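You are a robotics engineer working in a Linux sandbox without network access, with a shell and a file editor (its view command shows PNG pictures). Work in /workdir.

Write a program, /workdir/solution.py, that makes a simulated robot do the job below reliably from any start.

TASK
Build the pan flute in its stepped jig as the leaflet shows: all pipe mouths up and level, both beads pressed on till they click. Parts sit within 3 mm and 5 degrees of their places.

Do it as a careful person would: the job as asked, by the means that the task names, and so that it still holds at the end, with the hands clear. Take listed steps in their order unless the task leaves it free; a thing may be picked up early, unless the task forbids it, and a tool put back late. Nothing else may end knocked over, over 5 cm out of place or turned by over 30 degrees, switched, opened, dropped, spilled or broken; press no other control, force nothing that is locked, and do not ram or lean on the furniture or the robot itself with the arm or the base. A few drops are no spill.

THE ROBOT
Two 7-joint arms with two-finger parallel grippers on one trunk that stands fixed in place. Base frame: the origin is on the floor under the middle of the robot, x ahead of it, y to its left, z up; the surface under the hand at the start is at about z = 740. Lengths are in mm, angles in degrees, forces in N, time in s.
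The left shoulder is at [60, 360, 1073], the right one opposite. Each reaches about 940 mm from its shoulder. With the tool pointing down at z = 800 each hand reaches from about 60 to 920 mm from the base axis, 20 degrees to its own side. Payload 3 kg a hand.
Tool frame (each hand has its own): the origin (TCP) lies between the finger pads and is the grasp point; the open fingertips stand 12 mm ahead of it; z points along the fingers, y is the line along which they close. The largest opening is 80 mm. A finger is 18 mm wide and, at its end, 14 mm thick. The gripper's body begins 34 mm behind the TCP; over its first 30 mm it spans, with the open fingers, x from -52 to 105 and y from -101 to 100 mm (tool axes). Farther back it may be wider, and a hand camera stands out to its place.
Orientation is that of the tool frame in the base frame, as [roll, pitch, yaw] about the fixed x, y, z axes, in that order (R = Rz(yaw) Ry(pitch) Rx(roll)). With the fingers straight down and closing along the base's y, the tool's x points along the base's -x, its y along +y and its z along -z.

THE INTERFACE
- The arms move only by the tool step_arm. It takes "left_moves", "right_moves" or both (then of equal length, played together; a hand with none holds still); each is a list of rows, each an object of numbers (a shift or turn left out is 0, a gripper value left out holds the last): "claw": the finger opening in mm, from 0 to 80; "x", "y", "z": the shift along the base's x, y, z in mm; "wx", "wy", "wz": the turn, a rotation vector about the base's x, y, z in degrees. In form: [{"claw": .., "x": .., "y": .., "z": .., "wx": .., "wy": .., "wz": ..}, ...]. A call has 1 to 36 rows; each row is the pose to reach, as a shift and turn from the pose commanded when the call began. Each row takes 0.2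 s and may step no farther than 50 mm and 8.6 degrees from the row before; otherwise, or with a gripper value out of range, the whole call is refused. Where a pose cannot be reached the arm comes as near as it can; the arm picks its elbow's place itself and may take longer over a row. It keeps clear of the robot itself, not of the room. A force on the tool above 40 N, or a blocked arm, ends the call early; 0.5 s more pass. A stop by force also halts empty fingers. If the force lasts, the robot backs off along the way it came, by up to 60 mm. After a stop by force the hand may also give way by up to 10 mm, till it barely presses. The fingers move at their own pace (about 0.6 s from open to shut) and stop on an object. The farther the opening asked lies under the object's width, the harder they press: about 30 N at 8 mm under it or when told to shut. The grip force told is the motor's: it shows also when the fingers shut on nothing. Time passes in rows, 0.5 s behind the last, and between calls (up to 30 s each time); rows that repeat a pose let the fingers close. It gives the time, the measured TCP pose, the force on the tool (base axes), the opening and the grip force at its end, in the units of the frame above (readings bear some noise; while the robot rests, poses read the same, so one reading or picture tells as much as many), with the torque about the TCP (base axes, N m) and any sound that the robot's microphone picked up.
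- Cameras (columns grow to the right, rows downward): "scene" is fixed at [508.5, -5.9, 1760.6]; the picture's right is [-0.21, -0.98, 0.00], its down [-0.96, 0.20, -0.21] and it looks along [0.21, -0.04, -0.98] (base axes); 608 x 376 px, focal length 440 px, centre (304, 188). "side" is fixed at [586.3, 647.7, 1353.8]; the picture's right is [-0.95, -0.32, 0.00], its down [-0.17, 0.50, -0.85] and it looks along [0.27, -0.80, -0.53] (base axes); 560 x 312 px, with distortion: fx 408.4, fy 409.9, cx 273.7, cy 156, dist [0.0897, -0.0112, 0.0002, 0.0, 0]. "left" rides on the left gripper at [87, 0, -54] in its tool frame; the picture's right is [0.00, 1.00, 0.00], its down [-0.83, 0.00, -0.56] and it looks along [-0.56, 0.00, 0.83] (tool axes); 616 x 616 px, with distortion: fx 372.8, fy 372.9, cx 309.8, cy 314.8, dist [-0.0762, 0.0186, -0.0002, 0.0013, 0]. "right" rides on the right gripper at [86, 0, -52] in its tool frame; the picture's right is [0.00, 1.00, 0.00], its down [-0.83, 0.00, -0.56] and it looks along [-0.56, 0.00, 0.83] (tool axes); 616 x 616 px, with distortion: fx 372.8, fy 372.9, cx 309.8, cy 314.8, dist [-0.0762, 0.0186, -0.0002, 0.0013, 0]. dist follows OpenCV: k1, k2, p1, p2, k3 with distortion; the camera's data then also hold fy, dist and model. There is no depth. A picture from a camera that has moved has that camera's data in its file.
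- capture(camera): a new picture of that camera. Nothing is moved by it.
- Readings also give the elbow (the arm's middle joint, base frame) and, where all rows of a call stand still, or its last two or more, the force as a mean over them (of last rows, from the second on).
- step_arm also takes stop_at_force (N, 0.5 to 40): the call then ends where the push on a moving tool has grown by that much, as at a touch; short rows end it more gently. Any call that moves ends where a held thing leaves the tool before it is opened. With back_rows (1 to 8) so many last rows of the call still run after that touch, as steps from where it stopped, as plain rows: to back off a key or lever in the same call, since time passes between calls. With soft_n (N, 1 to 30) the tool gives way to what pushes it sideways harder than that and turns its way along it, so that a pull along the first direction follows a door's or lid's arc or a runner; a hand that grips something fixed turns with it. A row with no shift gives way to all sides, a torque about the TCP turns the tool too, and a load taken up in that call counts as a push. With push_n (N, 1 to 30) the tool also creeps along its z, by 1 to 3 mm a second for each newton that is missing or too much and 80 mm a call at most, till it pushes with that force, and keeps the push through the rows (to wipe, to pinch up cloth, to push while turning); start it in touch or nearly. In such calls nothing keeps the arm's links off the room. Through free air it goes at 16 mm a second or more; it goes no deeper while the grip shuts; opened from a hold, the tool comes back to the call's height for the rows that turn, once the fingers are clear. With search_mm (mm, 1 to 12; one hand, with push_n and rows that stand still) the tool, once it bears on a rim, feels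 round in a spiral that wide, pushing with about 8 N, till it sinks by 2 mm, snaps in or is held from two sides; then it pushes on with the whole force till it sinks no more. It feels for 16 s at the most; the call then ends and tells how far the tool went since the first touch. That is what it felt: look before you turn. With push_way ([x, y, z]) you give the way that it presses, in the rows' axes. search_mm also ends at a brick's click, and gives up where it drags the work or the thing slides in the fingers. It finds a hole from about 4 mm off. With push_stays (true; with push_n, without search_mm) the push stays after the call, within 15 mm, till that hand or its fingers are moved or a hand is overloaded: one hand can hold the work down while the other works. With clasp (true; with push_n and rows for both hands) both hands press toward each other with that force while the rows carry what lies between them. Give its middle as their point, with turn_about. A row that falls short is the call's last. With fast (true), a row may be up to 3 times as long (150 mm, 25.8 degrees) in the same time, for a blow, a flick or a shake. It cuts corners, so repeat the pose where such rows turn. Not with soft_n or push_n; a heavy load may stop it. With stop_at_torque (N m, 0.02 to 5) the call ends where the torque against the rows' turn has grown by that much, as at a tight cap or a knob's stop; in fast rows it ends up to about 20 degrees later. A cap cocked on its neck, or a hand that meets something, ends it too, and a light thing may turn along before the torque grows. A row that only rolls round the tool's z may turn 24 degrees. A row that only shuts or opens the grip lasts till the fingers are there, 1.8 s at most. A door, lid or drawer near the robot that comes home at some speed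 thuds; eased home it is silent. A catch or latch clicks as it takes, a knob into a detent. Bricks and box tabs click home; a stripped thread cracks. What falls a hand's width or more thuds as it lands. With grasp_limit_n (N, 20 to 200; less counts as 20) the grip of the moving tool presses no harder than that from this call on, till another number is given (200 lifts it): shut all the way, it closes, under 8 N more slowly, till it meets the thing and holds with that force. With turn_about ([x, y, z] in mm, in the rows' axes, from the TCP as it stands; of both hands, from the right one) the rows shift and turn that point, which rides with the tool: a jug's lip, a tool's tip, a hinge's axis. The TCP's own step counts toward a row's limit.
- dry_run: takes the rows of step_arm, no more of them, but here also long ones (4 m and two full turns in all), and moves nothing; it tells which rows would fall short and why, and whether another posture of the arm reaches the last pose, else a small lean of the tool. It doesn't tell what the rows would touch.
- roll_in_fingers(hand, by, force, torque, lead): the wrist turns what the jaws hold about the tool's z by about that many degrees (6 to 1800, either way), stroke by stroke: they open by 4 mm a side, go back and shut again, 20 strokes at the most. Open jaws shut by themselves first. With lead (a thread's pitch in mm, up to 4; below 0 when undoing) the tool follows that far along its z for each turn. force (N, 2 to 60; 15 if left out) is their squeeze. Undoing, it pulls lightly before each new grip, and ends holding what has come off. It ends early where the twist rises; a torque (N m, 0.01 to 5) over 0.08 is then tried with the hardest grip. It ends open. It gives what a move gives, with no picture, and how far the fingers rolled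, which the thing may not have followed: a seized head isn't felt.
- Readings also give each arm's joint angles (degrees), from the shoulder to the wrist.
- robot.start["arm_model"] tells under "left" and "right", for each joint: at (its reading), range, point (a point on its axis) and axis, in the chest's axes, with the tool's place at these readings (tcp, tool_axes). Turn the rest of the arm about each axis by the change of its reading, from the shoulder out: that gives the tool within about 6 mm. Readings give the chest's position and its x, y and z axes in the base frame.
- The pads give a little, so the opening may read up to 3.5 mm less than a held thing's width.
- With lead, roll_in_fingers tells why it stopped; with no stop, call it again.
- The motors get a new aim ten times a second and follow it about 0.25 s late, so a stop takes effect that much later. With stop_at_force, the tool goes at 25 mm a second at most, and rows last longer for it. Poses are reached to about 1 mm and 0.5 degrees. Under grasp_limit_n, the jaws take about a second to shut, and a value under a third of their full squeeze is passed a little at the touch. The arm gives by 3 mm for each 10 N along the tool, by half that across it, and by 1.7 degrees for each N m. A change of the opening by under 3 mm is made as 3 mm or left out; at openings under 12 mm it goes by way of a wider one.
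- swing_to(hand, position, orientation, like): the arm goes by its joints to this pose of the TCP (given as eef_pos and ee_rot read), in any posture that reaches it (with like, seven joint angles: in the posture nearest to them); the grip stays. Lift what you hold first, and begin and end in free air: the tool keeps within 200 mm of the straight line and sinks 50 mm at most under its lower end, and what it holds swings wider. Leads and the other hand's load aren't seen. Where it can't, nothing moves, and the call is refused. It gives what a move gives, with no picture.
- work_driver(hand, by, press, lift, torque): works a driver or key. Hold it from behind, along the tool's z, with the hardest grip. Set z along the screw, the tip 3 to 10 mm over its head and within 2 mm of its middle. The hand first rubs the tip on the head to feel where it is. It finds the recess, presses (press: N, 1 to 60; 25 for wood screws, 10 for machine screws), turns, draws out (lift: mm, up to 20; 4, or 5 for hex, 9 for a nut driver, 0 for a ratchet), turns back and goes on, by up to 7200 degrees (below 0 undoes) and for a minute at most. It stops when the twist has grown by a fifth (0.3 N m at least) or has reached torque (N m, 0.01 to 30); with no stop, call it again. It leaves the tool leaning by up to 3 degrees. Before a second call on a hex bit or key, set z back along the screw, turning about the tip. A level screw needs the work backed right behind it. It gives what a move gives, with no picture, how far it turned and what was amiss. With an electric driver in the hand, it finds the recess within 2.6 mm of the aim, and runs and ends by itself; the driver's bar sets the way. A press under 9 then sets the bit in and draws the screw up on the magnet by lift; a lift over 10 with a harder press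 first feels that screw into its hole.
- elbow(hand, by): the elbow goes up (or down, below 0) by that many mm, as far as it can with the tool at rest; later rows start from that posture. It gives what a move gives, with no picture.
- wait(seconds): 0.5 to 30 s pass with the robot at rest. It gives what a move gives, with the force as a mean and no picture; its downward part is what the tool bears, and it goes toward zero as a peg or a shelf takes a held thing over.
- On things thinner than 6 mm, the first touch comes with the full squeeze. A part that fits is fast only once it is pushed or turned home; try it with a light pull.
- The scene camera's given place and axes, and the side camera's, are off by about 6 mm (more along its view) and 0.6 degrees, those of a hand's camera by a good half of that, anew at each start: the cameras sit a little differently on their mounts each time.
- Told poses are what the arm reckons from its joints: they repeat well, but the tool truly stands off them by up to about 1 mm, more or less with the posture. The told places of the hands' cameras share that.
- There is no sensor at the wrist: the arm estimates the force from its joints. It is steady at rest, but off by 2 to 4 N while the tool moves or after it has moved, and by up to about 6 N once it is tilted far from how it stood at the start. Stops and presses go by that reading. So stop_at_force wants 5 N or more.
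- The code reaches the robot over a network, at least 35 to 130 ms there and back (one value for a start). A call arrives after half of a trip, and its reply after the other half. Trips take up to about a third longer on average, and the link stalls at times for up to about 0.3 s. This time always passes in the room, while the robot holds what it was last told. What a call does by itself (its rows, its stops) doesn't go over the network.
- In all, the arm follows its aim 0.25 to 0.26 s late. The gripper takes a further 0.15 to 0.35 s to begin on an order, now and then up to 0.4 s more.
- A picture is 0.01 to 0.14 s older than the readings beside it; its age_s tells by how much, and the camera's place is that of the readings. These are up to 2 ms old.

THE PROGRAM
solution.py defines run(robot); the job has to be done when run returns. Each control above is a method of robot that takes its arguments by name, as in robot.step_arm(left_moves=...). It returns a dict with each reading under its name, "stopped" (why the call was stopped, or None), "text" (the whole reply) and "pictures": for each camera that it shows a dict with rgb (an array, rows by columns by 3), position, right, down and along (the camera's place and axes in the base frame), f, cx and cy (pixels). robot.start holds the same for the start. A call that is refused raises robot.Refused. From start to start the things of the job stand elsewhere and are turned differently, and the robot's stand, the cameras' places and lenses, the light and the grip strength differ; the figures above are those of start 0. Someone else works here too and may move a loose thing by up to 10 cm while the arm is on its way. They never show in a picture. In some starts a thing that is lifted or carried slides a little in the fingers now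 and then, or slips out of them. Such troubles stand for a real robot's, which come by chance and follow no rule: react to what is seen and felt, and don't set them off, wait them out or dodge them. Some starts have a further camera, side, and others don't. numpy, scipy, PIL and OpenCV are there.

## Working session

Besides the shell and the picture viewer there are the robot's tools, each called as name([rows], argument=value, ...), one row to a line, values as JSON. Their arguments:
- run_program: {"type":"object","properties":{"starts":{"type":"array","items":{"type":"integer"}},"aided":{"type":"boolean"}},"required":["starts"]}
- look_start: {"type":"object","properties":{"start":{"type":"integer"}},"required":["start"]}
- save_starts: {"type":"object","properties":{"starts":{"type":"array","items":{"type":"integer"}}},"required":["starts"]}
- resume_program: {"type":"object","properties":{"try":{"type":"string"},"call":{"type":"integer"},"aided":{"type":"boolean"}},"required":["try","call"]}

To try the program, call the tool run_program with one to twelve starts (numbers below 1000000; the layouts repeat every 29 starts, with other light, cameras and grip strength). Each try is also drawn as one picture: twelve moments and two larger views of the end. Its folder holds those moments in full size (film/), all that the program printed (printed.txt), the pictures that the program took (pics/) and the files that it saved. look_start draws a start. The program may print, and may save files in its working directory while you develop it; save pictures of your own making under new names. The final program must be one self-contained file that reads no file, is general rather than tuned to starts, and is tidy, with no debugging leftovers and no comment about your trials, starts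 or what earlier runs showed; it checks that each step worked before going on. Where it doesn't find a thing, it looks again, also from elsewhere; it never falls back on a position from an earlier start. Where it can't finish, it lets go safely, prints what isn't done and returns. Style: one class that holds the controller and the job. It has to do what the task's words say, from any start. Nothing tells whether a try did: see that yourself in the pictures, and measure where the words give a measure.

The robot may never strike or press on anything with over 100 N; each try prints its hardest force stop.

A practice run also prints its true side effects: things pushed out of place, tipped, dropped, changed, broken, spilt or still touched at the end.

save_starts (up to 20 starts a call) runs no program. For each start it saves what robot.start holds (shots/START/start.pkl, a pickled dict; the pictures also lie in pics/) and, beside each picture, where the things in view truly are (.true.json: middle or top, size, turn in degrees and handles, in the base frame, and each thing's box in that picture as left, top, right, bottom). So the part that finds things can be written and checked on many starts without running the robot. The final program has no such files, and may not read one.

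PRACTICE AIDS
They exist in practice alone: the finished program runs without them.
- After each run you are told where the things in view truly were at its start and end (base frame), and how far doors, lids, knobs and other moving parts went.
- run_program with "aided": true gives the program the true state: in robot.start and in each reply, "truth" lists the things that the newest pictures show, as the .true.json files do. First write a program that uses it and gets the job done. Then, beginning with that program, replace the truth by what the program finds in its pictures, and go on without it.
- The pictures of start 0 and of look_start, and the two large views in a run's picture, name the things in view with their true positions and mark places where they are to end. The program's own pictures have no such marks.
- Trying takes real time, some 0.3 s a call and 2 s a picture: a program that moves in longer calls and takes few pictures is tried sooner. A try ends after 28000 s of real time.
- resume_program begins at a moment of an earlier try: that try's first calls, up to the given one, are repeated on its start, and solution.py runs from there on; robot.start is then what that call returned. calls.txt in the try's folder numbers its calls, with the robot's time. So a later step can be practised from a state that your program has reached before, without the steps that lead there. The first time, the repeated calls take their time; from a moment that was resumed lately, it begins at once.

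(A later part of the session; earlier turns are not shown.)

```bash
cd /workdir; cat dev/src/70_job.py | sed -n 420,660p
```

```text
        part.misses.pop()
        grip = plan.roll @ inverse(self.pose(arm)) @ part.pose
        arm.anchor = arm.grip = shift(y=-(grip @ plan.approach @ inverse(plan.roll))[1, 3]) @ grip
        arm.held, arm.width, arm.origin, part.lost = part, width, part.pose, False
        self.rise(arm, HOVER)
        self.inspect(arm, self.look(arm))

    def release(self, arm):
        """Lets go, lifts the hand and gives a view from there."""
        arm.held = None
        self.set_gap(arm, arm.width + SPARE)
        self.rise(arm, HOVER)
        return self.look(arm)

    def set_down(self, arm, places):
        """Lowers the held part at one of the places till it touches the table, and lets go."""
        part = arm.held
        tools = (np.reshape(places, (-1, 1, 4, 4)) @ part.turns @ inverse(arm.grip)).reshape(-1, 4, 4)
        _, best = cheapest(arm, shift(z=3) @ tools, slant(tools) + staleness(tools, part.misses), arm.width + SPARE,
                           self.solids(part), [40 * UP])
        if best is None:
            raise RuntimeError(f'there is no place to set the {part.name} down')
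        part.misses.append(tools[best])
        goal = tools[best] @ arm.grip
        self.travel(arm, shift(z=40) @ tools[best])
        with suppress(RuntimeError):
            self.inspect(arm, self.look(arm))
        self.glide(arm, shift(z=20) @ goal @ inverse(arm.grip), 10)
        if not self.rise(arm, -45, 2.5, stop_at_force=6):
            raise RuntimeError('there is no table under the hand')
        part.misses.pop()
        part.pose = goal
        view = self.release(arm)
        part.lost = lean(goal) > 1 or not self.confirm(part, view, (2.5, 0.7, 0.4))

    def move_aside(self, part):
        """Moves the part to a free place, as nearly upright as the hands can. Tells whether they can at all."""
        if not self.plan(part, part.pose, 0, exact=False):
            return False
        for stand in part.stands[:1 + (lean(part.pose) > 20)]:
            places = self.free_places(part, stand)
            plan = len(places) and self.plan(part, places, 40, exact=False)
            if plan:
                self.pick(part, plan)
                self.set_down(plan.arm, places)
                return True
        return False

    def push(self, plan):
        arm = plan.arm
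        self.use(arm)
        self.travel(arm, shift(z=HOVER) @ plan.tool, None if arm.held else 0)
        self.descend(arm, plan.tool)
        self.glide(arm, frame(plan.way) @ plan.tool, 5, stop_at_force=10)
        self.glide(arm, frame(-4 * unit(plan.way)) @ arm.aim)
        self.rise(arm, HOVER - 20)

    def topple(self, part):
        """Pushes over a bar that lies on its side. Tells whether it could."""
        plan = part.kind == 'bar' and lean(part.pose) > 50 and self.plan_topple(part, part.pose)
        if plan:
            part.lost = True
            self.push(plan)
        return bool(plan)

    def rake(self, arm, bead):
        """Pushes a bead, stroke by stroke, toward where it is easy to take. Tells whether this arm can begin that."""
        stops = self.plan_raking(arm, bead)
        for stop in stops:
            plan = self.plan_stroke(arm, bead, middle(bead), stop)
            if not plan:
                break
            self.push(plan)
            bead.pose, view = frame(stop - middle(bead)) @ bead.pose, self.look(arm)
            if arm.held:
                self.inspect(arm, view)
            if not self.confirm(bead, view, (5, 0.7, 0.4)):
                self.seek(bead)
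        return bool(stops)

    def press_home(self, arm, bead, clicks):
        """Pushes down on a bead, harder step by step, till there has been a click."""
        for force in (18, 24, 30):
            if self.clicks == clicks:
                self.play(arm, [arm.aim] * 4, push_n=force, push_way=[0, 0, -1])
        bead.clicked = self.clicks > clicks

    def seat(self, arm):
        """Carries the held part to the jig, lowers it into its place and lets go."""
        part, solids, clicks = arm.held, self.solids(arm.held), self.clicks
        tools = self.seat_of(part) @ part.turns @ inverse(arm.grip)
        _, best = cheapest(arm, shift(z=1) @ tools, slant(tools), arm.width + SPARE - 1, solids, [part.entry * UP])
        if best is None:
            raise RuntimeError(f'the hand cannot seat the {part.name} with this grip')
        beside = np.array([frame(y * self.jig.pose[:3, 1] + (part.entry + 6) * UP) @ tools[best] for y in (-32, 32, 0)])
        self.travel(arm, beside[cheapest(arm, beside, np.array([0, 0, 5.0]), arm.width, solids)[1] or 0])
        for attempt in range(3):
            for height in (part.entry + 4, part.entry - 3):
                view = self.look(arm)
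                self.inspect(arm, view)
                self.sight_jig(view)
                goal = self.seat_of(part) @ part.turns[best] @ inverse(arm.grip)
                self.glide(arm, shift(z=height) @ goal, 10)
            self.glide(arm, shift(z=-4) @ goal, 4, stop_at_force=16)
            self.inspect(arm, self.look(arm))
            if attempt and not self.seated(part):
                self.play(arm, [arm.aim] * 3, push_n=14, search_mm=4, push_way=[0, 0, -1])
                self.inspect(arm, self.look(arm))
            if self.seated(part):
                break
            self.glide(arm, shift(z=part.entry + 4) @ goal, 10)
        else:
            raise RuntimeError(f'the {part.name} does not go into its place')
        if part.kind == 'bead':
            self.press_home(arm, part, clicks)
        self.check_seat(part, self.release(arm))
        part.clicked = self.clicks > clicks

    def check_seat(self, part, view):
        part.pose = self.seat_of(part)
        self.sight_jig(view)
        part.pose = self.seat_of(part)
        part.lost = not (self.confirm(part, view, (1.2, 1.2, 1.0)) and self.seated(part))

    def press(self, bead):
        """Presses a bead that sits on its peg with the shut fingertips."""
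        top, clicks = place(self.seat_of(bead), (0, 0, BEAD)), self.clicks
        plan = self.plan_push(self.hands(), bead, top, top[2] + 10, -10 * UP)
        if not plan:
            raise RuntimeError(f'no hand can press the {bead.name}')
        self.use(plan.arm)
        self.travel(plan.arm, shift(z=HOVER - 20) @ plan.tool, 0)
        self.descend(plan.arm, plan.tool)
        self.rise(plan.arm, -20, 2.5, stop_at_force=10)
        self.press_home(plan.arm, bead, clicks)
        home = self.pose(plan.arm)[2, 3] < plan.tool[2, 3] - 9.5
        self.rise(plan.arm, HOVER)
        bead.clicked = self.clicks > clicks or home
        self.check_seat(bead, self.look(plan.arm))

    # ------------------------------------------------------------ the job

    def attempt(self, step, *arguments):
        """Runs a step and tells whether it went well. If not, notes why and lifts the hands clear."""
        try:
            step(*arguments)
            return True
        except (RuntimeError, self.robot.Refused) as trouble:
            self.trouble = trouble
        for arm in self.arms:
            with suppress(RuntimeError, self.robot.Refused):
                if self.pose(arm)[2, 3] < TABLE + 200:
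                    self.rise(arm, max(HOVER, arm.held.entry + 10) if arm.held else HOVER)
        return False

    def free_bead(self, bead):
        """Moves a bead beforehand if the flute would be in the way of taking it, or notes that it is shut in."""
        late = self.effort(bead, bead.pose)
        if not (late > EASY and self.effort(bead, bead.pose, built=False) < late - 2 and self.move_aside(bead)):
            bead.shut_in = late > HARD

    def empty_hand(self, arm):
        """Sets the held part down on a free place, or else where it came from."""
        part = arm.held
        for places in [self.free_places(part, stand) for stand in part.stands] + [arm.origin]:
            if arm.held and len(places):
                self.attempt(self.set_down, arm, places)
        if arm.held:
            raise self.trouble

    def advance(self, part):
        """Takes the next step toward having the part in its place."""
        if self.hands()[0].held:
            self.empty_hand(self.hands()[0])
        elif part.lost:
            self.seek(part)
        elif not self.seated(part):
            self.fetch(part)
        elif part.kind == 'bead' and not part.clicked:
            self.press(part)
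        else:
            part.pose, part.done = self.seat_of(part), True

    def fetch(self, part):
        """Seats the part, or else brings it into a better position. On its way a pipe rakes out beads that are shut in."""
        plan = self.plan(part, self.seat_of(part), part.entry)
        if plan:
            self.pick(part, plan)
            for bead in self.parts:
                if part.kind == 'pipe' and bead.shut_in and not bead.lost and self.rake(plan.arm, bead):
                    bead.shut_in = self.effort(bead, bead.pose) > HARD
            self.seat(plan.arm)
        elif not (self.topple(part) or self.move_aside(part)
                  or part.kind == 'bead' and any(self.rake(arm, part) for arm in self.hands())):
            part.lost = True
            raise RuntimeError(f'no hand can take the {part.name} from where it lies')

    def install(self, part):
        troubles = 0
        for _ in range(20):
            if not part.done and troubles < 6:
                troubles += not self.attempt(self.advance, part)
        return part.done

    def build(self):
        if not any(self.attempt(self.survey, rank) for rank in (0, 0, 1, 2)):
            return
        for part in self.parts:
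            if part.lost:
                self.attempt(self.seek, part)
        for part in self.parts:
            if part.kind == 'bead' and not part.lost:
                self.attempt(self.free_bead, part)
        first, second = self.parts[-2:]
        if all(map(self.install, self.parts[:-2])):
            if not (first.lost or second.lost) and (first.pose - second.pose)[:3, 3] @ self.jig.pose[:3, 0] > 0:
                first.seat, second.seat = second.seat, first.seat
            self.install(first)
            self.install(second)

    def finish(self):
        """Leaves the hands empty and clear, and tells what is not done."""
        for arm in self.hands():
            if arm.held:
                self.attempt(self.empty_hand, arm)
            self.attempt(self.park, arm)
        undone = [part.name for part in self.parts if not part.done]
        print(f"Not in place: {', '.join(undone)} ({self.trouble})." if undone else 'The pan flute is built.')


def run(robot):
    builder = FluteBuilder(robot)
    builder.build()
    builder.finish()
```

```bash
cd /workdir; cat dev/src/50_arm.py dev/src/60_parts.py
```

```text
# ---------------------------------------------------------------- the arm's geometry

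TRUNK = box(-200, 130, -200, 200, 0, 1400)


def tool_axes(yaw, tilt=0.0):
    """Fingers down, camera looking toward yaw; a positive tilt points the fingers that way too."""
    return turn('z', yaw) @ turn('y', -tilt) @ np.diag([-1.0, 1.0, -1.0, 1.0])


def slant(tools):
    """A cost for how far tool poses are from pointing straight down."""
    return np.where(lean(tools) > 80, (180 - lean(tools)) / 30, np.inf)


def staleness(tools, misses):
    """A cost for tool poses that are like ones that have gone wrong."""
    return sum(5 * (abs((tools - miss)[:, :3] * (40, 40, 40, 1)).max((1, 2)) < 15) for miss in misses)


def chain(arm, joints):
    """For rows of joint angles: each joint's point and axis, and the tool's pose."""
    axes, origin = np.tile(np.eye(3), (len(joints), 1, 1)), np.zeros((len(joints), 3))
    points, ways = [], []
    for k in range(7):
        points.append(axes @ arm.points[k] + origin)
        ways.append(axes @ arm.axes[k])
        cross = np.cross(np.eye(3), arm.axes[k])
        angle = np.radians(joints[:, k] - arm.at[k])[:, None, None]
        axes = axes @ (np.eye(3) + np.sin(angle) * cross + (1 - np.cos(angle)) * cross @ cross)
        origin = points[k] - axes @ arm.points[k]
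    link = np.tile(np.eye(4), (len(joints), 1, 1))
    link[:, :3, :3], link[:, :3, 3] = axes, origin
    return np.stack(points, 1), np.stack(ways, 1), link @ arm.tool


def solve_joints(arm, poses):
    """Joint angles with the elbow up for each pose, and a cost of that posture (infinite where out of reach)."""
    poses = np.reshape(poses, (-1, 4, 4))
    joints = np.tile(REST, (len(poses), 1))
    out = poses[:, :2, 3] - arm.points[0][:2]
    joints[:, 0] = np.degrees(np.arctan2(out[:, 1], out[:, 0])) * arm.axes[0][2]
    _, ways, tool = chain(arm, joints)
    spin = np.arctan2((np.cross(tool[:, :3, 1], poses[:, :3, 1]) * ways[:, 6]).sum(1), (tool[:, :3, 1] * poses[:, :3, 1]).sum(1))
    middle = arm.limits[6].mean()
    joints[:, 6] = middle + wrap(np.degrees(spin) - middle)
    for step in range(22):
        points, ways, tool = chain(arm, joints)
        error = np.c_[poses[:, :3, 3] - tool[:, :3, 3],
                      200 * Rotation.from_matrix(poses[:, :3, :3] @ tool[:, :3, :3].transpose(0, 2, 1)).as_rotvec()]
        jacobian = np.concatenate([np.cross(ways, tool[:, None, :3, 3] - points), 200 * ways], 2)
        drift = np.radians(REST - joints) * (0.1, 0, 0.3, 0, 0.1, 0, 0) * (step < 14)
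        wanted = error - (drift[:, None] @ jacobian)[:, 0]
        damping = 4 + 0.05 * (error ** 2).sum(1)[:, None, None]
        change = jacobian @ np.linalg.solve(jacobian.transpose(0, 2, 1) @ jacobian + damping * np.eye(6), wanted[..., None])
        joints = joints + np.clip(np.degrees(change[..., 0] + drift), -20, 20)
        joints[:, 3] = np.maximum(joints[:, 3], STRETCHED)
    room = np.minimum(joints - arm.limits[:, 0], arm.limits[:, 1] - joints)
    room[:, 3] = arm.limits[3, 1] - joints[:, 3]
    cost = (np.maximum(35 - room, 0) ** 2).sum(1) / 200 + np.maximum(62 - joints[:, 3], 0) ** 2 / 150
    cost += (joints[:, 4] / 80) ** 2 + ((joints[:, 6] - middle) / 250) ** 2
    return joints, np.where((np.linalg.norm(error, axis=1) < 0.5) & (room.min(1) > 6), cost, np.inf)


def link_gap(arm, joints, solids):
    """The least distance from the middle of the arm's links to the solids. The arm minds the trunk by itself."""
    knots = chain(arm, joints[None])[0][0, [1, 3, 5, 6]]
    points = np.concatenate([np.linspace(a, b, n) for a, b, n in zip(knots, knots[1:], (6, 10, 3))])
    return gap_to([s for s in solids if s is not TRUNK], points, 100)


@lru_cache(maxsize=None)
def hand_skin(gap):
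    """Points on the fingers, and on the rest of the hand."""
    solids = hand_solids(gap)
    return skin(solids[:6], 5.0), np.r_[skin(solids[6:-2], 11.0), skin(solids[-2:], 16.0)]


@lru_cache(maxsize=None)
def hand_corners(gap):
    return skin(hand_solids(gap), 300.0)


def bounds(solids):
    poses = np.array([s.pose for s in solids])
    return poses[:, :3, 3], (abs(poses[:, :3, :3]) @ np.array([s.half for s in solids])[..., None])[..., 0]


def gap_to(solids, points, far=30.0):
    """The least distance between the points and the solids, if under far."""
    if not solids:
        return far
    middles, spans = bounds(solids)
    apart = np.maximum(middles - spans - points.max(0), points.min(0) - middles - spans).max(1)
    for k in np.argsort(apart):
        if apart[k] >= far:
            break
        near = points[(abs(points - middles[k]) < spans[k] + max(far, 0)).all(1)]
        if len(near):
            far = min(far, distance_to(solids[k:k + 1], near).min())
    return far


def stretch(arm, poses):
    """A lower limit to the cost of the posture for each tool pose, by how far the wrist is from the shoulder."""
    to_shoulder = arm.points[1] - poses[:, :3, 3] + WRIST_BACK * poses[:, :3, 2]
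    along = (to_shoulder * poses[:, :3, 2]).sum(1)
    across = np.linalg.norm(np.cross(to_shoulder, poses[:, :3, 2]), axis=1)
    spare = ARM_SPAN - np.hypot(along, across - WRIST_SIDE)
    return np.where(spare > 0, 5 * np.maximum(1 - spare / 28, 0) ** 3, np.inf)


def sift(poses, gap, solids):
    """The indices of the tool poses in which the hand is not plainly in collision."""
    keep = np.flatnonzero((poses[:, 2, :3] @ hand_corners(gap).T).min(1) + poses[:, 2, 3] > TABLE + 1.2)
    if not len(keep):
        return keep
    points = np.r_[hand_corners(gap), hand_skin(gap)[1][::9]] @ poses[keep, :3, :3].transpose(0, 2, 1) + poses[keep, None, :3, 3]
    middles, spans = bounds(solids)
    for k in np.flatnonzero((abs(middles - np.clip(middles, points.min((0, 1)), points.max((0, 1)))) < spans).all(1)):
        near = points[..., 2] < middles[k, 2] + spans[k, 2] + 1.8
        free = np.ones(near.shape, bool)
        free[near] = distance_to(solids[k:k + 1], points[near]) > 1.8
        keep, points = keep[free.all(1)], points[free.all(1)]
    return keep


def crowding(arm, pose, joints, gap, solids, load=None):
    """A cost for how near the hand, its load and the arm come to the solids and the table; infinite where they touch."""
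    fingers, body = (place(pose, points) for points in hand_skin(gap))
    cost = 0.0
    for room, least, easy in ((lambda: gap_to(solids, fingers, 6), 1.8, 6),
                              (lambda: min(gap_to(solids, body, 14), body[:, 2].min() - TABLE), 3.5, 14),
                              (lambda: link_gap(arm, joints, solids), 72, 100),
                              (lambda: 8 if load is None else gap_to(solids, place(pose, load), 8), 2.5, 8)):
        free = room()
        if free < least:
            return np.inf
        cost += 2 * ((easy - free) / (easy - least)) ** 2 * (free < easy)
    return cost


def cheapest(arm, poses, costs, gap, solids, ways=(), bound=np.inf, load=None):
    """The cost and the index of the best pose that the arm reaches freely and can leave along each of the ways,
    if that cost is under the bound."""
    least, best = costs + stretch(arm, poses), None
    order = np.argsort(least)[:(least < bound).sum()]
    points = np.concatenate(hand_skin(gap) + (() if load is None else (load,)))
    steps = [step for way in ways for step in np.linspace(way, 0, int(np.linalg.norm(way) / 20) + 1, endpoint=False)]
    for first in range(0, len(order), 100):
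        batch = order[first:first + 100]
        batch = batch[least[batch] < bound - 0.5 * (best is not None)]
        batch = batch[sift(poses[batch], gap, solids)]
        if len(batch):
            joints, posture = solve_joints(arm, np.concatenate([frame(way) @ poses[batch] for way in [0 * UP, *ways]]))
            totals = costs[batch] + posture.reshape(-1, len(batch)).max(0)
            for k in np.argsort(totals):
                if totals[k] >= bound:
                    break
                total = totals[k] + crowding(arm, poses[batch[k]], joints[k], gap, solids, load)
                if total < bound and all(gap_to(solids, place(poses[batch[k]], points) + step, 4) > 1.8 for step in steps):
                    bound, best = total, batch[k]
    return (np.inf, None) if best is None else (bound, best)


def stroke(arm, start, end, speed):
    """Rows of joint angles that ease from one posture to another."""
    share = np.linspace(0, 1, 40)
    poses = chain(arm, start + share[:, None] * (end - start))[2]
    turned = np.degrees(Rotation.from_matrix(poses[1:, :3, :3] @ poses[:-1, :3, :3].transpose(0, 2, 1)).magnitude())
    effort = np.r_[0, np.cumsum(np.maximum(np.linalg.norm(np.diff(poses[:, :3, 3], axis=0), axis=1) / speed, turned / 8))]
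    count = int(effort[-1]) + 3
    pace = np.minimum(np.minimum(np.arange(1, count + 1), np.arange(count, 0, -1)), 3)
    return start + np.interp(np.cumsum(pace) / pace.sum() * effort[-1], effort, share)[:, None] * (end - start)


def route(arm, start, goal, points, solids, speed):
    """Tool poses from the posture start to the goal that keep the points (tool frame) clear, or None."""
    def room(pose, joints):
        world = place(pose, points)
        return min(gap_to(solids, world), world[:, 2].min() - TABLE, link_gap(arm, joints, solids) - 68)

    def raised(pose, height):
        back = unit((arm.points[0] - pose[:3, 3]) * (1, 1, 0))
        poses = [frame(k * back + max(height - pose[2, 3], 0) * UP) @ pose for k in range(0, 240, 30)]
        joints, costs = solve_joints(arm, poses)
        return joints[np.argmin(costs + np.arange(len(poses)))]

    here, end = chain(arm, start[None])[2][0], solve_joints(arm, goal)[0][0]
    ends = [(here, room(here, start)), (goal, room(goal, end))]
    best, best_margin = None, -np.inf
    for lift in (None, 0, 40, 90, 150, 220, 300):
        vias = [] if lift is None else [raised(pose, max(here[2, 3], goal[2, 3]) + lift) for pose in (here, goal)]
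        knots = [start] + vias + [end]
        path = np.concatenate([stroke(arm, a, b, speed) for a, b in zip(knots, knots[1:]) if abs(a - b).max() > 0.05] + [[end]])
        fine = np.linspace(np.r_[[start], path[:-1]], path, 4)[1:].reshape(-1, 7)
        margin = np.inf
        for pose, joints in zip(chain(arm, fine)[2], fine):
            wanted = min([25] + [free + 0.2 * np.linalg.norm(pose[:3, 3] - at[:3, 3]) for at, free in ends])
            free = room(pose, joints)
            margin = min(margin, free - wanted if free > min(3, wanted - 1.5) else -np.inf)
            if margin <= best_margin:
                break
        if margin > best_margin:
            best, best_margin = path, margin
        if best_margin > -2.5:
            break
    return None if best is None else chain(arm, best)[2]


def make_arm(start, name):
    model = start['arm_model'][name]
    chest = frame(start['chest position'], np.array(start['chest axes']).T)
    tool = frame(model['tcp'], Rotation.from_matrix(np.array(model['tool_axes']).T).as_matrix())
    return SimpleNamespace(name=name, at=np.array(model['at']), limits=np.array(model['range']), tool=chest @ tool,
                           points=place(chest, model['point']), axes=unit(np.array(model['axis']) @ chest[:3, :3].T),
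                           mount=np.eye(4), calibrated=False, parked=False, held=None, grip=None, anchor=None,
                           origin=None, width=0)


# ---------------------------------------------------------------- the parts and how they are held

def resting(shape, roll=0.0, pitch=0.0, base=0.0):
    """The pose of a shape tipped about x and y, with its middle over the origin and its lowest point at the base."""
    pose = turn('y', pitch) @ turn('x', roll) @ frame(-shape.middle)
    return shift(z=base - place(pose, skin(shape.solids, 3.0))[:, 2].min()) @ pose


def make_rest(pose, marks, yaws):
    """A way that a thing may lie, with its marks above the table and the headings at which to search for it."""
    marks = [(name, weight, place(pose, points)) for name, weight, points in marks]
    if lean(pose) > 1:
        for _, _, points in marks:
            points[:, 2] = np.maximum(4 * np.round(points[:, 2] / 4), 0)
    return SimpleNamespace(pose=pose, marks=marks, yaws=yaws)


def make_thing(name, shape, rests, kind=None, alike=(), **more):
    """rests: the usual one first; alike: poses, in the thing's own frame, that its colours cannot tell from its own."""
    return SimpleNamespace(name=name, shape=shape, rests=rests, kind=kind, alike=list(alike), pose=None, lost=True, **more)


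def make_fixture(name, shape, yaws):
    return make_thing(name, shape, [make_rest(np.eye(4), shape.marks, yaws)])


def make_hold(cost, pose, width, exact=True, rolls=(0,), reach=0.0):
    """A way to hold a part: the tool's pose in the part's frame. Only an exact hold will do for seating it.
    The tool may come rolled about a point between the pads, where the part rights itself as they close."""
    return SimpleNamespace(cost=cost, pose=pose, width=width, exact=exact, roll_costs=(np.array(rolls) / 6) ** 2,
                           rolls=np.array([shift(z=reach) @ turn('x', roll) @ shift(z=-reach) for roll in rolls]))


def bar_holds(pegged):
    holds = []
    for tilt in range(-48, 49, 8):
        tips = 12 * np.cos(np.radians(tilt)) + 9 * abs(np.sin(np.radians(tilt))) + 2
        for x in (0, -21, 21, -42, 42, -58, 58, -78, 78, -96, 96):
            holds.append(make_hold(((x - 21) / 35) ** 2, shift(x, 0, tips) @ tool_axes(0, tilt), 28, abs(x) < 60))
        for x in (-31.5, 31.5, -73.5, 73.5):
            holds += [make_hold((x / 35) ** 2, shift(x, 8, 7) @ turn('x', -90) @ tool_axes(yaw, tilt), 14, False) for yaw in (0, 180)]
        if pegged:
            holds += [make_hold(3, shift(PEGS[1], 0, COLLAR + tips) @ tool_axes(yaw, tilt), 7, False) for yaw in range(0, 360, 15)]
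    return holds


def round_holds(width, stations, pad_points, rolls=(0,)):
    """Holds across a round part, with a station (cost, height) of its axis at a point (cost, x, z) between the pads."""
    return [make_hold(cost + more, shift(z=height) @ tool_axes(0, tilt) @ shift(-x, 0, -z), width, True, rolls, z)
            for cost, height in stations for more, x, z in pad_points for tilt in range(-176, 177, 8)]


def make_part(name, kind, shape, rests, alike, seat, entry, holds, stands):
    """seat: its place in the jig; entry: the height over that where it is free; stands: the ways to set it down."""
    turns = np.array([turn('z', angle) for angle in range(0, 360, 180 if kind == 'bar' else 10)])
    return make_thing(name, shape, rests, kind, alike, seat=seat, entry=entry, holds=holds, turns=turns,
                      stands=[resting(shape, roll) for roll in stands], misses=[], shut_in=False, clicked=False, done=False)


def end_for_end(shape):
    return frame(shape.middle) @ turn('y', 180) @ frame(-shape.middle)


def make_bar(name, pegged, height, entry):
    shape, half, whole = bar_shape(pegged), range(0, 180, 2), range(0, 360, 3)
    rests = [make_rest(shift(z=base), shape.marks, half) for base in (0, height)]
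    rests += [make_rest(resting(shape, roll, pitch), shape.side_marks if roll > 45 else shape.marks, whole)
              for roll, pitch in [(90, 0), (25, 0), (65, 0)] + [(roll, pitch) for roll in (0, 90) for pitch in (9, 18, 28)]]
    return make_part(name, 'bar', shape, rests, [end_for_end(shape)] * pegged, shift(z=height), entry, bar_holds(pegged), (0, 90))


def make_pipe(x, length, colour):
    shape, foot = pipe_shape(length, colour), MOUTH - length
    rests = [make_rest(shift(z=base), shape.marks, [0]) for base in (5, 0, foot)]
    rests += [make_rest(resting(shape, roll, 0, base), shape.side_marks, range(0, 180 if roll == 90 else 360, 4))
              for roll, base in [(90, base) for base in (0, RACK, POST + BAR)] + [(roll, 0) for roll in (82, 74, 66, 57, 48, 38, 26)]]
    stations = [(0, length - 16), (1.4, length - 9), (2.6, length - 3), (2, length - 30), (4, length / 2), (6, 16)]
    holds = round_holds(16, stations, [(0, 0, 0), (1.5, 0, 7), (2, -6, 8), (2, 6, 8)])
    return make_part(f'{colour} pipe', 'pipe', shape, rests, [end_for_end(shape)], shift(x, 0, foot), POST + BAR + 10 - foot,
                     holds, (0, 90))


def make_bead(name, x):
    shape, top = bead_shape(), POST + COLLAR + BAR
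    rests = [make_rest(shift(z=base), shape.marks, [0]) for base in (0, 12, RACK, POST + BAR, top + 2)]
    alike = [resting(shape, 180)] + [turn('z', yaw) @ resting(shape, roll) for roll in (90, 130) for yaw in range(0, 360, 24)]
    pad_points = [(0, 0, 7), (0.5, -4, 7.5), (0.5, 4, 7.5), (1.2, -6, 8), (1.2, 6, 8), (3, 0, 11), (4, -5, 11), (4, 5, 11)]
    holds = round_holds(19, [(0, 8)], pad_points, (0, -5, 5, -10, 10))
    return make_part(name, 'bead', shape, rests, alike, shift(x, 0, top), 22, holds, (0, 102))


def make_parts():
    """The parts in the leaflet's order."""
    return [make_bar('pegged bar', True, POST, 16), *map(make_pipe, HOLES, PIPE_LENGTHS, PIPE_COLOURS),
            make_bar('upper bar', False, POST + COLLAR, MOUTH + 10 - POST - COLLAR),
            *map(make_bead, ('first bead', 'second bead'), PEGS)]


def middle(thing, pose=None):
    return place(thing.pose if pose is None else pose, thing.shape.middle)


def refit(views, thing, guess, spread, others):
    """Fits a resting thing. spread: mm along the table and upward, and degrees of tipping."""
    along, upward, tipping = spread
    swing = np.degrees(along / max(thing.shape.solids[0].half))
    return fit(views, thing.shape, guess, (along, along, upward, tipping, tipping, swing), others,
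               inverse(guess) @ frame(middle(thing, guess)))


def solve_mount(sightings, jig, jig_spread):
    """The hand camera's true place against its told one, and the jig's pose, from several sightings of the jig."""
    floor = np.diag(np.array([0.4, 0.4, 0.4, 0.08, 0.08, 0.08]) ** 2)
    weights = [np.linalg.cholesky(np.linalg.inv(np.linalg.inv(s.information + 1e-3 * np.eye(6)) + floor)).T for s in sightings]

    def misses(x):
        mount, pose = from_twist(x[:6]), jig @ from_twist(x[6:])
        return np.concatenate([w @ to_twist(inverse(pose) @ s.told @ mount @ s.seen) for s, w in zip(sightings, weights)]
                              + [x[:6] / (4, 4, 5, 0.4, 0.4, 0.4), x[6:] / jig_spread])

    x = least_squares(misses, np.zeros(12), loss='soft_l1', f_scale=2.5).x
    return from_twist(x[:6]), jig @ from_twist(x[6:])


def upright(pose):
    """The pose set upright on the table."""
    return shift(pose[0, 3], pose[1, 3], TABLE) @ turn('z', heading(pose))


def offset(part, pose, wanted):
    """How far (mm) and by how much (degrees) the part at this pose is off the wanted one."""
    between = inverse(wanted) @ pose
    angle = max(lean(between), abs(wrap(2 * heading(between))) / 2 * (part.kind == 'bar'))
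    return np.linalg.norm(middle(part, pose) - middle(part, wanted)), angle
```

```bash
cd /workdir; cat dev/hook.py dev/ck.py dev/t_top.py dev/lg.sh dev/build.sh dev/ed.py; ls runs | tail -30; ls dev
```

```text
"""Development logging, wrapped round the clean program."""
import numpy as np; np.set_printoptions(suppress=True)
import pickle, time, os, functools, traceback, numpy as np, cv2
def install(G):
    B=G['FluteBuilder']; LOG=[]; t0=time.time(); VIEWS=[]; G['VIEWS']=VIEWS
    f=open('log.txt','a')
    def log(*a):
        print(f'[{time.time()-t0:5.0f}]',*a,file=f,flush=True)
    G['log']=log
    tw=lambda T:np.array2string(G['to_twist'](T),precision=2,suppress_small=True,max_line_width=200)
    G['tw']=tw
    play=B.play
    def play2(self,arm,poses,claw=None,**o):
        r=play(self,arm,poses,claw,**o); R=self.readings; h=arm.name; p=self.pose(arm); g=poses[-1]
        e=np.r_[p[:3,3]-g[:3,3],G['to_twist'](p@G['inverse'](g))[3:]]
        txt=R['text'].split('clock')[0].strip().replace('\n',' ')
        extra={k:v for k,v in R.items() if not k.startswith(('left','right','chest')) and k not in('text','stopped','pictures','clock','truth')}
        log(f'  play {h[0]} n={len(poses)} claw={claw} {o or ""} t={R["clock"]} at',p[:3,3].round(1),'err',e.round(1),'F',R[h+'_wrist_force'],'gap',R[h+'_finger_gap'],R[h+'_finger_force'],'q',np.round(R[h+'_joint angles']).astype(int),txt[:300],extra or '')
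        return r
    B.play=play2
    look=B.look
    def look2(self,arm):
        v=look(self,arm); v.id=len(VIEWS)
        VIEWS.append(dict(rgb=v.rgb.astype(np.uint8),told=v.told,pose=v.pose,focal=v.focal,centre=v.centre,dist=v.dist,arm=arm.name,tool=self.pose(arm),gap=self.gap(arm),held=arm.held and arm.held.name,grip=arm.grip,
            things={t.name:t.pose for t in [self.jig,self.rack]+self.parts}))
        log(f'  look #{v.id}'); return v
    B.look=look2
    fit=G['fit']; QUIET=[]; spot=B.spot
    def spot2(self,thing,views,*a):
        QUIET.append(1)
        try: r=spot(self,thing,views,*a)
        finally: QUIET.pop()
        if r: G['fit'](views,thing.shape,thing.pose,np.full(6,.01),self.solids(thing)); log('    lean',round(G['lean'](thing.pose)))
        return r
    B.spot=spot2
    def fit2(views,shape,guess,spread,others=(),pivot=np.eye(4)):
        t=time.time(); r=fit(views,shape,guess,spread,others,pivot)
        name=getattr(shape,'name','whole')
        if QUIET: return r
        log(f'    fit {name} {[getattr(v,"id","s") for v in views]} sup {r.support:.2f} n {r.count} at',r.pose[:3,3].round(1),round(G['heading'](r.pose),1),'d',tw(G['inverse'](guess@pivot)@r.pose@pivot),f'{time.time()-t:.1f}s')
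        for v in views:
            if hasattr(v,'id') and r.count:
                e=G['edge_evidence'](v,shape,r.pose,pivot,list(others),np.zeros(6))
                if e is not None: VIEWS[v.id].setdefault('fits',[]).append((name,r.pose,r.support,e.pixels.astype(np.float32),(e.strength*(abs(e.offset)<1.2)).max(1)>.15))
        return r
    G['fit']=fit2
    def show(a):
        if hasattr(a,'name'): return a.name
        if isinstance(a,np.ndarray): return str((a[:3,3] if a.shape==(4,4) else a).round(1)) if a.size<=16 else '[..]'
        if isinstance(a,(list,tuple)): return '['+','.join(show(x) for x in a[:8])+']'
        if hasattr(a,'id'): return f'#{a.id}'
        return str(a)[:60]
    skip=('play','look','pose','gap','solids','glide','rise','set_gap','__init__','load','seat_of','seated','hands','on_table','plan_stroke','plan_push','effort','onward_cost','attempt','use','descend','advance','possible')
    for n,m in list(vars(B).items()):
        if callable(m) and n not in skip and not isinstance(m,staticmethod):
            def w(self,*a,_m=m,_n=n,**k):
                if _n=='plan' and len(a)>3: return _m(self,*a,**k)
                log(_n,*[show(x) for x in a]); t=time.time()
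                try: r=_m(self,*a,**k)
                except RuntimeError as e: log(_n,'RAISED',e); raise
                if r is not None: log(_n,'->',show(r),f'{time.time()-t:.1f}s')
                return r
            setattr(B,n,w)
    import types
    class Counting:
        def __init__(s,r,start,n): s.r=r; s.start=start; s.n=n; s.Refused=r.Refused
        def __getattr__(s,k):
            m=getattr(s.r,k)
            def call(*a,**kw): s.n+=1; return m(*a,**kw)
            return call
    TK=('pose','done','lost','seat','misses','shut_in','clicked'); AK=('mount','calibrated','parked','aim','grip','anchor','width','origin')
    def save(b,tag):
        st=dict(start=b.robot.start,n=b.robot.n,tag=tag,clock=b.readings['clock'],things=[{k:getattr(t,k) for k in TK if hasattr(t,k)} for t in [b.jig,b.rack]+b.parts],
                own={k:getattr(b,k) for k in ('ground','bare','clicks')},
                leaflets=[l.pose for l in b.leaflets],arms=[dict({k:getattr(a,k) for k in AK if hasattr(a,k)},held=a.held and a.held.name) for a in b.arms],readings={k:v for k,v in b.readings.items() if k!='pictures'})
        st['start']={k:v for k,v in st['start'].items()}
        st['start']['pictures']={k:dict(v,rgb=np.zeros((8,8,3),np.uint8)) for k,v in st['start']['pictures'].items()}
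        pickle.dump(st,open(f'ck_{b.robot.n:03d}.pkl','wb')); log('CHECKPOINT',b.robot.n,tag)
    for n in ('advance','seat','free_bead'):
        def w(self,*a,_m=getattr(B,n),_n=n):
            save(self,_n+' '+show(a[0])); return _m(self,*a)
        setattr(B,n,w)
    attempt=B.attempt
    def attempt2(self,step,*a):
        def st(*a):
            try: step(*a)
            except Exception as e:
                print(f'TROUBLE t={self.readings["clock"]:.0f} n={self.robot.n}',*[show(x) for x in a[:1]],':',e); log('TROUBLE',e); raise
        return attempt(self,st,*a)
    B.attempt=attempt2
    for n in ('seek','move_aside','topple','rake','press','empty_hand'):
        def w(self,*a,_m=getattr(B,n),_n=n):
            t=self.readings['clock']; r=_m(self,*a)
            if r is not False: print(f'{_n} t={t:.0f}..{self.readings["clock"]:.0f}',*[show(x) for x in a])
            return r
        setattr(B,n,w)
    def restore(robot,st):
        b=B(Counting(robot,st['start'],st['n'])); b.readings=st['readings']; b.unseen=[]; vars(b).update(st['own'])
        for t,d in zip([b.jig,b.rack]+b.parts,st['things']): vars(t).update(d)
        for p in st['leaflets']:
            l=G['make_fixture']('leaflet',G['leaflet_shape'](),[0]); l.pose=p; l.lost=False; b.leaflets.append(l)
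        for a,d in zip(b.arms,st['arms']): vars(a).update(d); a.held=next((p for p in b.parts if p.name==d['held']),None)
        b.survey=lambda rank:None; b.tag=st['tag']
        if not b.tag.startswith('free_bead'): b.free_bead=lambda bead:None
        return b
    G['restore']=restore
    def run(robot):
        if robot.start['clock']>1: b=restore(robot,pickle.load(open('/workdir/runs/'+open('/workdir/dev/resume.txt').read().strip(),'rb')))
        else: b=B(Counting(robot,robot.start,0)); b.tag=''
        for t in [b.jig,b.rack]+b.parts: t.shape.name=t.name
        try:
            if os.path.exists('/workdir/dev/exp.py'): exec(open('/workdir/dev/exp.py').read(),G); G['experiment'](b)
            else:
                if b.tag.startswith('seat'): b.attempt(b.seat,b.hands()[0])
                b.build(); b.finish()
        except Exception as e: print('CRASH',repr(e)); log(traceback.format_exc())
        for a in b.arms: log('mount',a.name,tw(a.mount))
        print('real',round(time.time()-t0),'clock',b.readings['clock'],'clicks',b.clicks)
        pickle.dump(dict(views=VIEWS,mount={a.name:a.mount for a in b.arms},jig=b.jig.pose),open('views.pkl','wb'))
    return run
import sys,glob,pickle,types; sys.path.insert(0,'/workdir/dev')
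import numpy as np; np.set_printoptions(suppress=True,precision=1,linewidth=200)
import flute; from flute import *
def ck(path):
    st=pickle.load(open('/workdir/runs/'+path,'rb'))
    b=FluteBuilder(types.SimpleNamespace(start=st['start'],Refused=KeyError)); b.readings=st['readings']; b.unseen=[]; vars(b).update(st['own'])
    for t,d in zip([b.jig,b.rack]+b.parts,st['things']): vars(t).update(d)
    for p in st['leaflets']:
        l=make_fixture('leaflet',leaflet_shape(),[0]); l.pose=p; l.lost=False; b.leaflets.append(l)
    for a,d in zip(b.arms,st['arms']): vars(a).update(d); a.held=next((p for p in b.parts if p.name==d['held']),None)
    return b
from t_plan import *; from mont import mont
def top(b,title,extra=()):
    im=np.full((600,600,3),255,np.uint8); c=b.jig.pose[:2,3]
    px=lambda p:(np.c_[300-(p[:,1]-c[1])*.75,300-(p[:,0]-c[0])*.75]).astype(np.int32)
    for t,col in [(b.leaflets[0],(200,200,200)),(b.jig,(120,80,30)),(b.rack,(120,80,30))]+[(p,(255,0,0)) for p in b.parts]:
        for s in moved(t.shape.solids,t.pose): cv2.polylines(im,[cv2.convexHull(px(skin([s],8)))],True,col,1)
    for s in extra: cv2.polylines(im,[cv2.convexHull(px(skin([s],8)))],True,(0,150,0),1)
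    for a in b.arms: cv2.circle(im,tuple(px(a.points[:1])[0].tolist()),int(798*.75),(0,0,255),1)
    cv2.putText(im,title,(5,20),0,.7,(0,0,0),2); return im
if __name__=='__main__': mont([top(builder(int(s)),s) for s in sys.argv[1:]],4,'/workdir/v/m.png',.75)
# lg.sh RUN pattern [n] [width] : log from the pattern on
sed -n "/$2/,\$p" /workdir/runs/$1/log.txt | grep -v "^\[ *[0-9]*\] \(confirm\|inspect\|sight_jig\|use\|above_seat\|CHECKPOINT\|view_of\|release\|check_seat\)" | grep -v "${5:-zzzz}" | sed -E 's/q \[[^]]*\]//; s/^\[ *[0-9]+\] //; s/namespace.*//; s/ +/ /g; s/claw=None //; s/stop_at_force/saf/' | cut -c1-${4:-200} | head -${3:-40}
cd /workdir; cat dev/src/[0-9]*.py > dev/flute.py
cat dev/flute.py > solution.py
if [ "$1" != final ]; then cat >> solution.py <<'F'


import sys; sys.path.insert(0, '/workdir/dev'); import hook
def run(robot):
    hook.install(globals())(robot)
F
fi
python -c "import ast;ast.parse(open('/workdir/solution.py').read())"
def sub(p,a,b,n=1):
    p=P(p); s=open(p).read(); assert a in s,(p,a); open(p,'w').write(s.replace(a,b) if n==0 else s.replace(a,b,n))
def between(p,a,b,new):
    p=P(p); s=open(p).read(); i=s.index(a); j=s.index(b,i) if b else len(s); open(p,'w').write(s[:i]+new+s[j:])
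def P(p):
    import glob
    return glob.glob(f'/workdir/dev/src/{p}_*.py')[0] if p.isdigit() else p
008_start41
008_start43
008_start48
008_start51
008_start54
008_start56
009_start9
010_start9
011_start9
012_start9
013_start100
013_start102
013_start103
013_start104
013_start105
013_start107
014_start4
015_start4
016_start103
016_start9
017_start0
017_start104
017_start107
017_start4
018_start104
018_start107
018_start27
018_start3
018_start4
018_start8
__pycache__
ba.py
build.sh
ck.py
crop.py
ed.py
flute.py
found.pkl
geo.py
he4.npy
hook.py
lg.sh
lv.py
meas.py
meas2.py
mont.py
old
r_bar.py
r_bead.py
r_pipe.py
refit.py
show.py
src
summ.py
summ.txt
surveys
t_col.py
t_dense.py
t_dry.py
t_hand.py
t_lay.py
t_opt.py
t_plan.py
t_reach.py
t_search.py
t_spot.py
t_survey.py
t_top.py
tl.py
x_drift.py
x_hand.py
xlib.py
z.py
```

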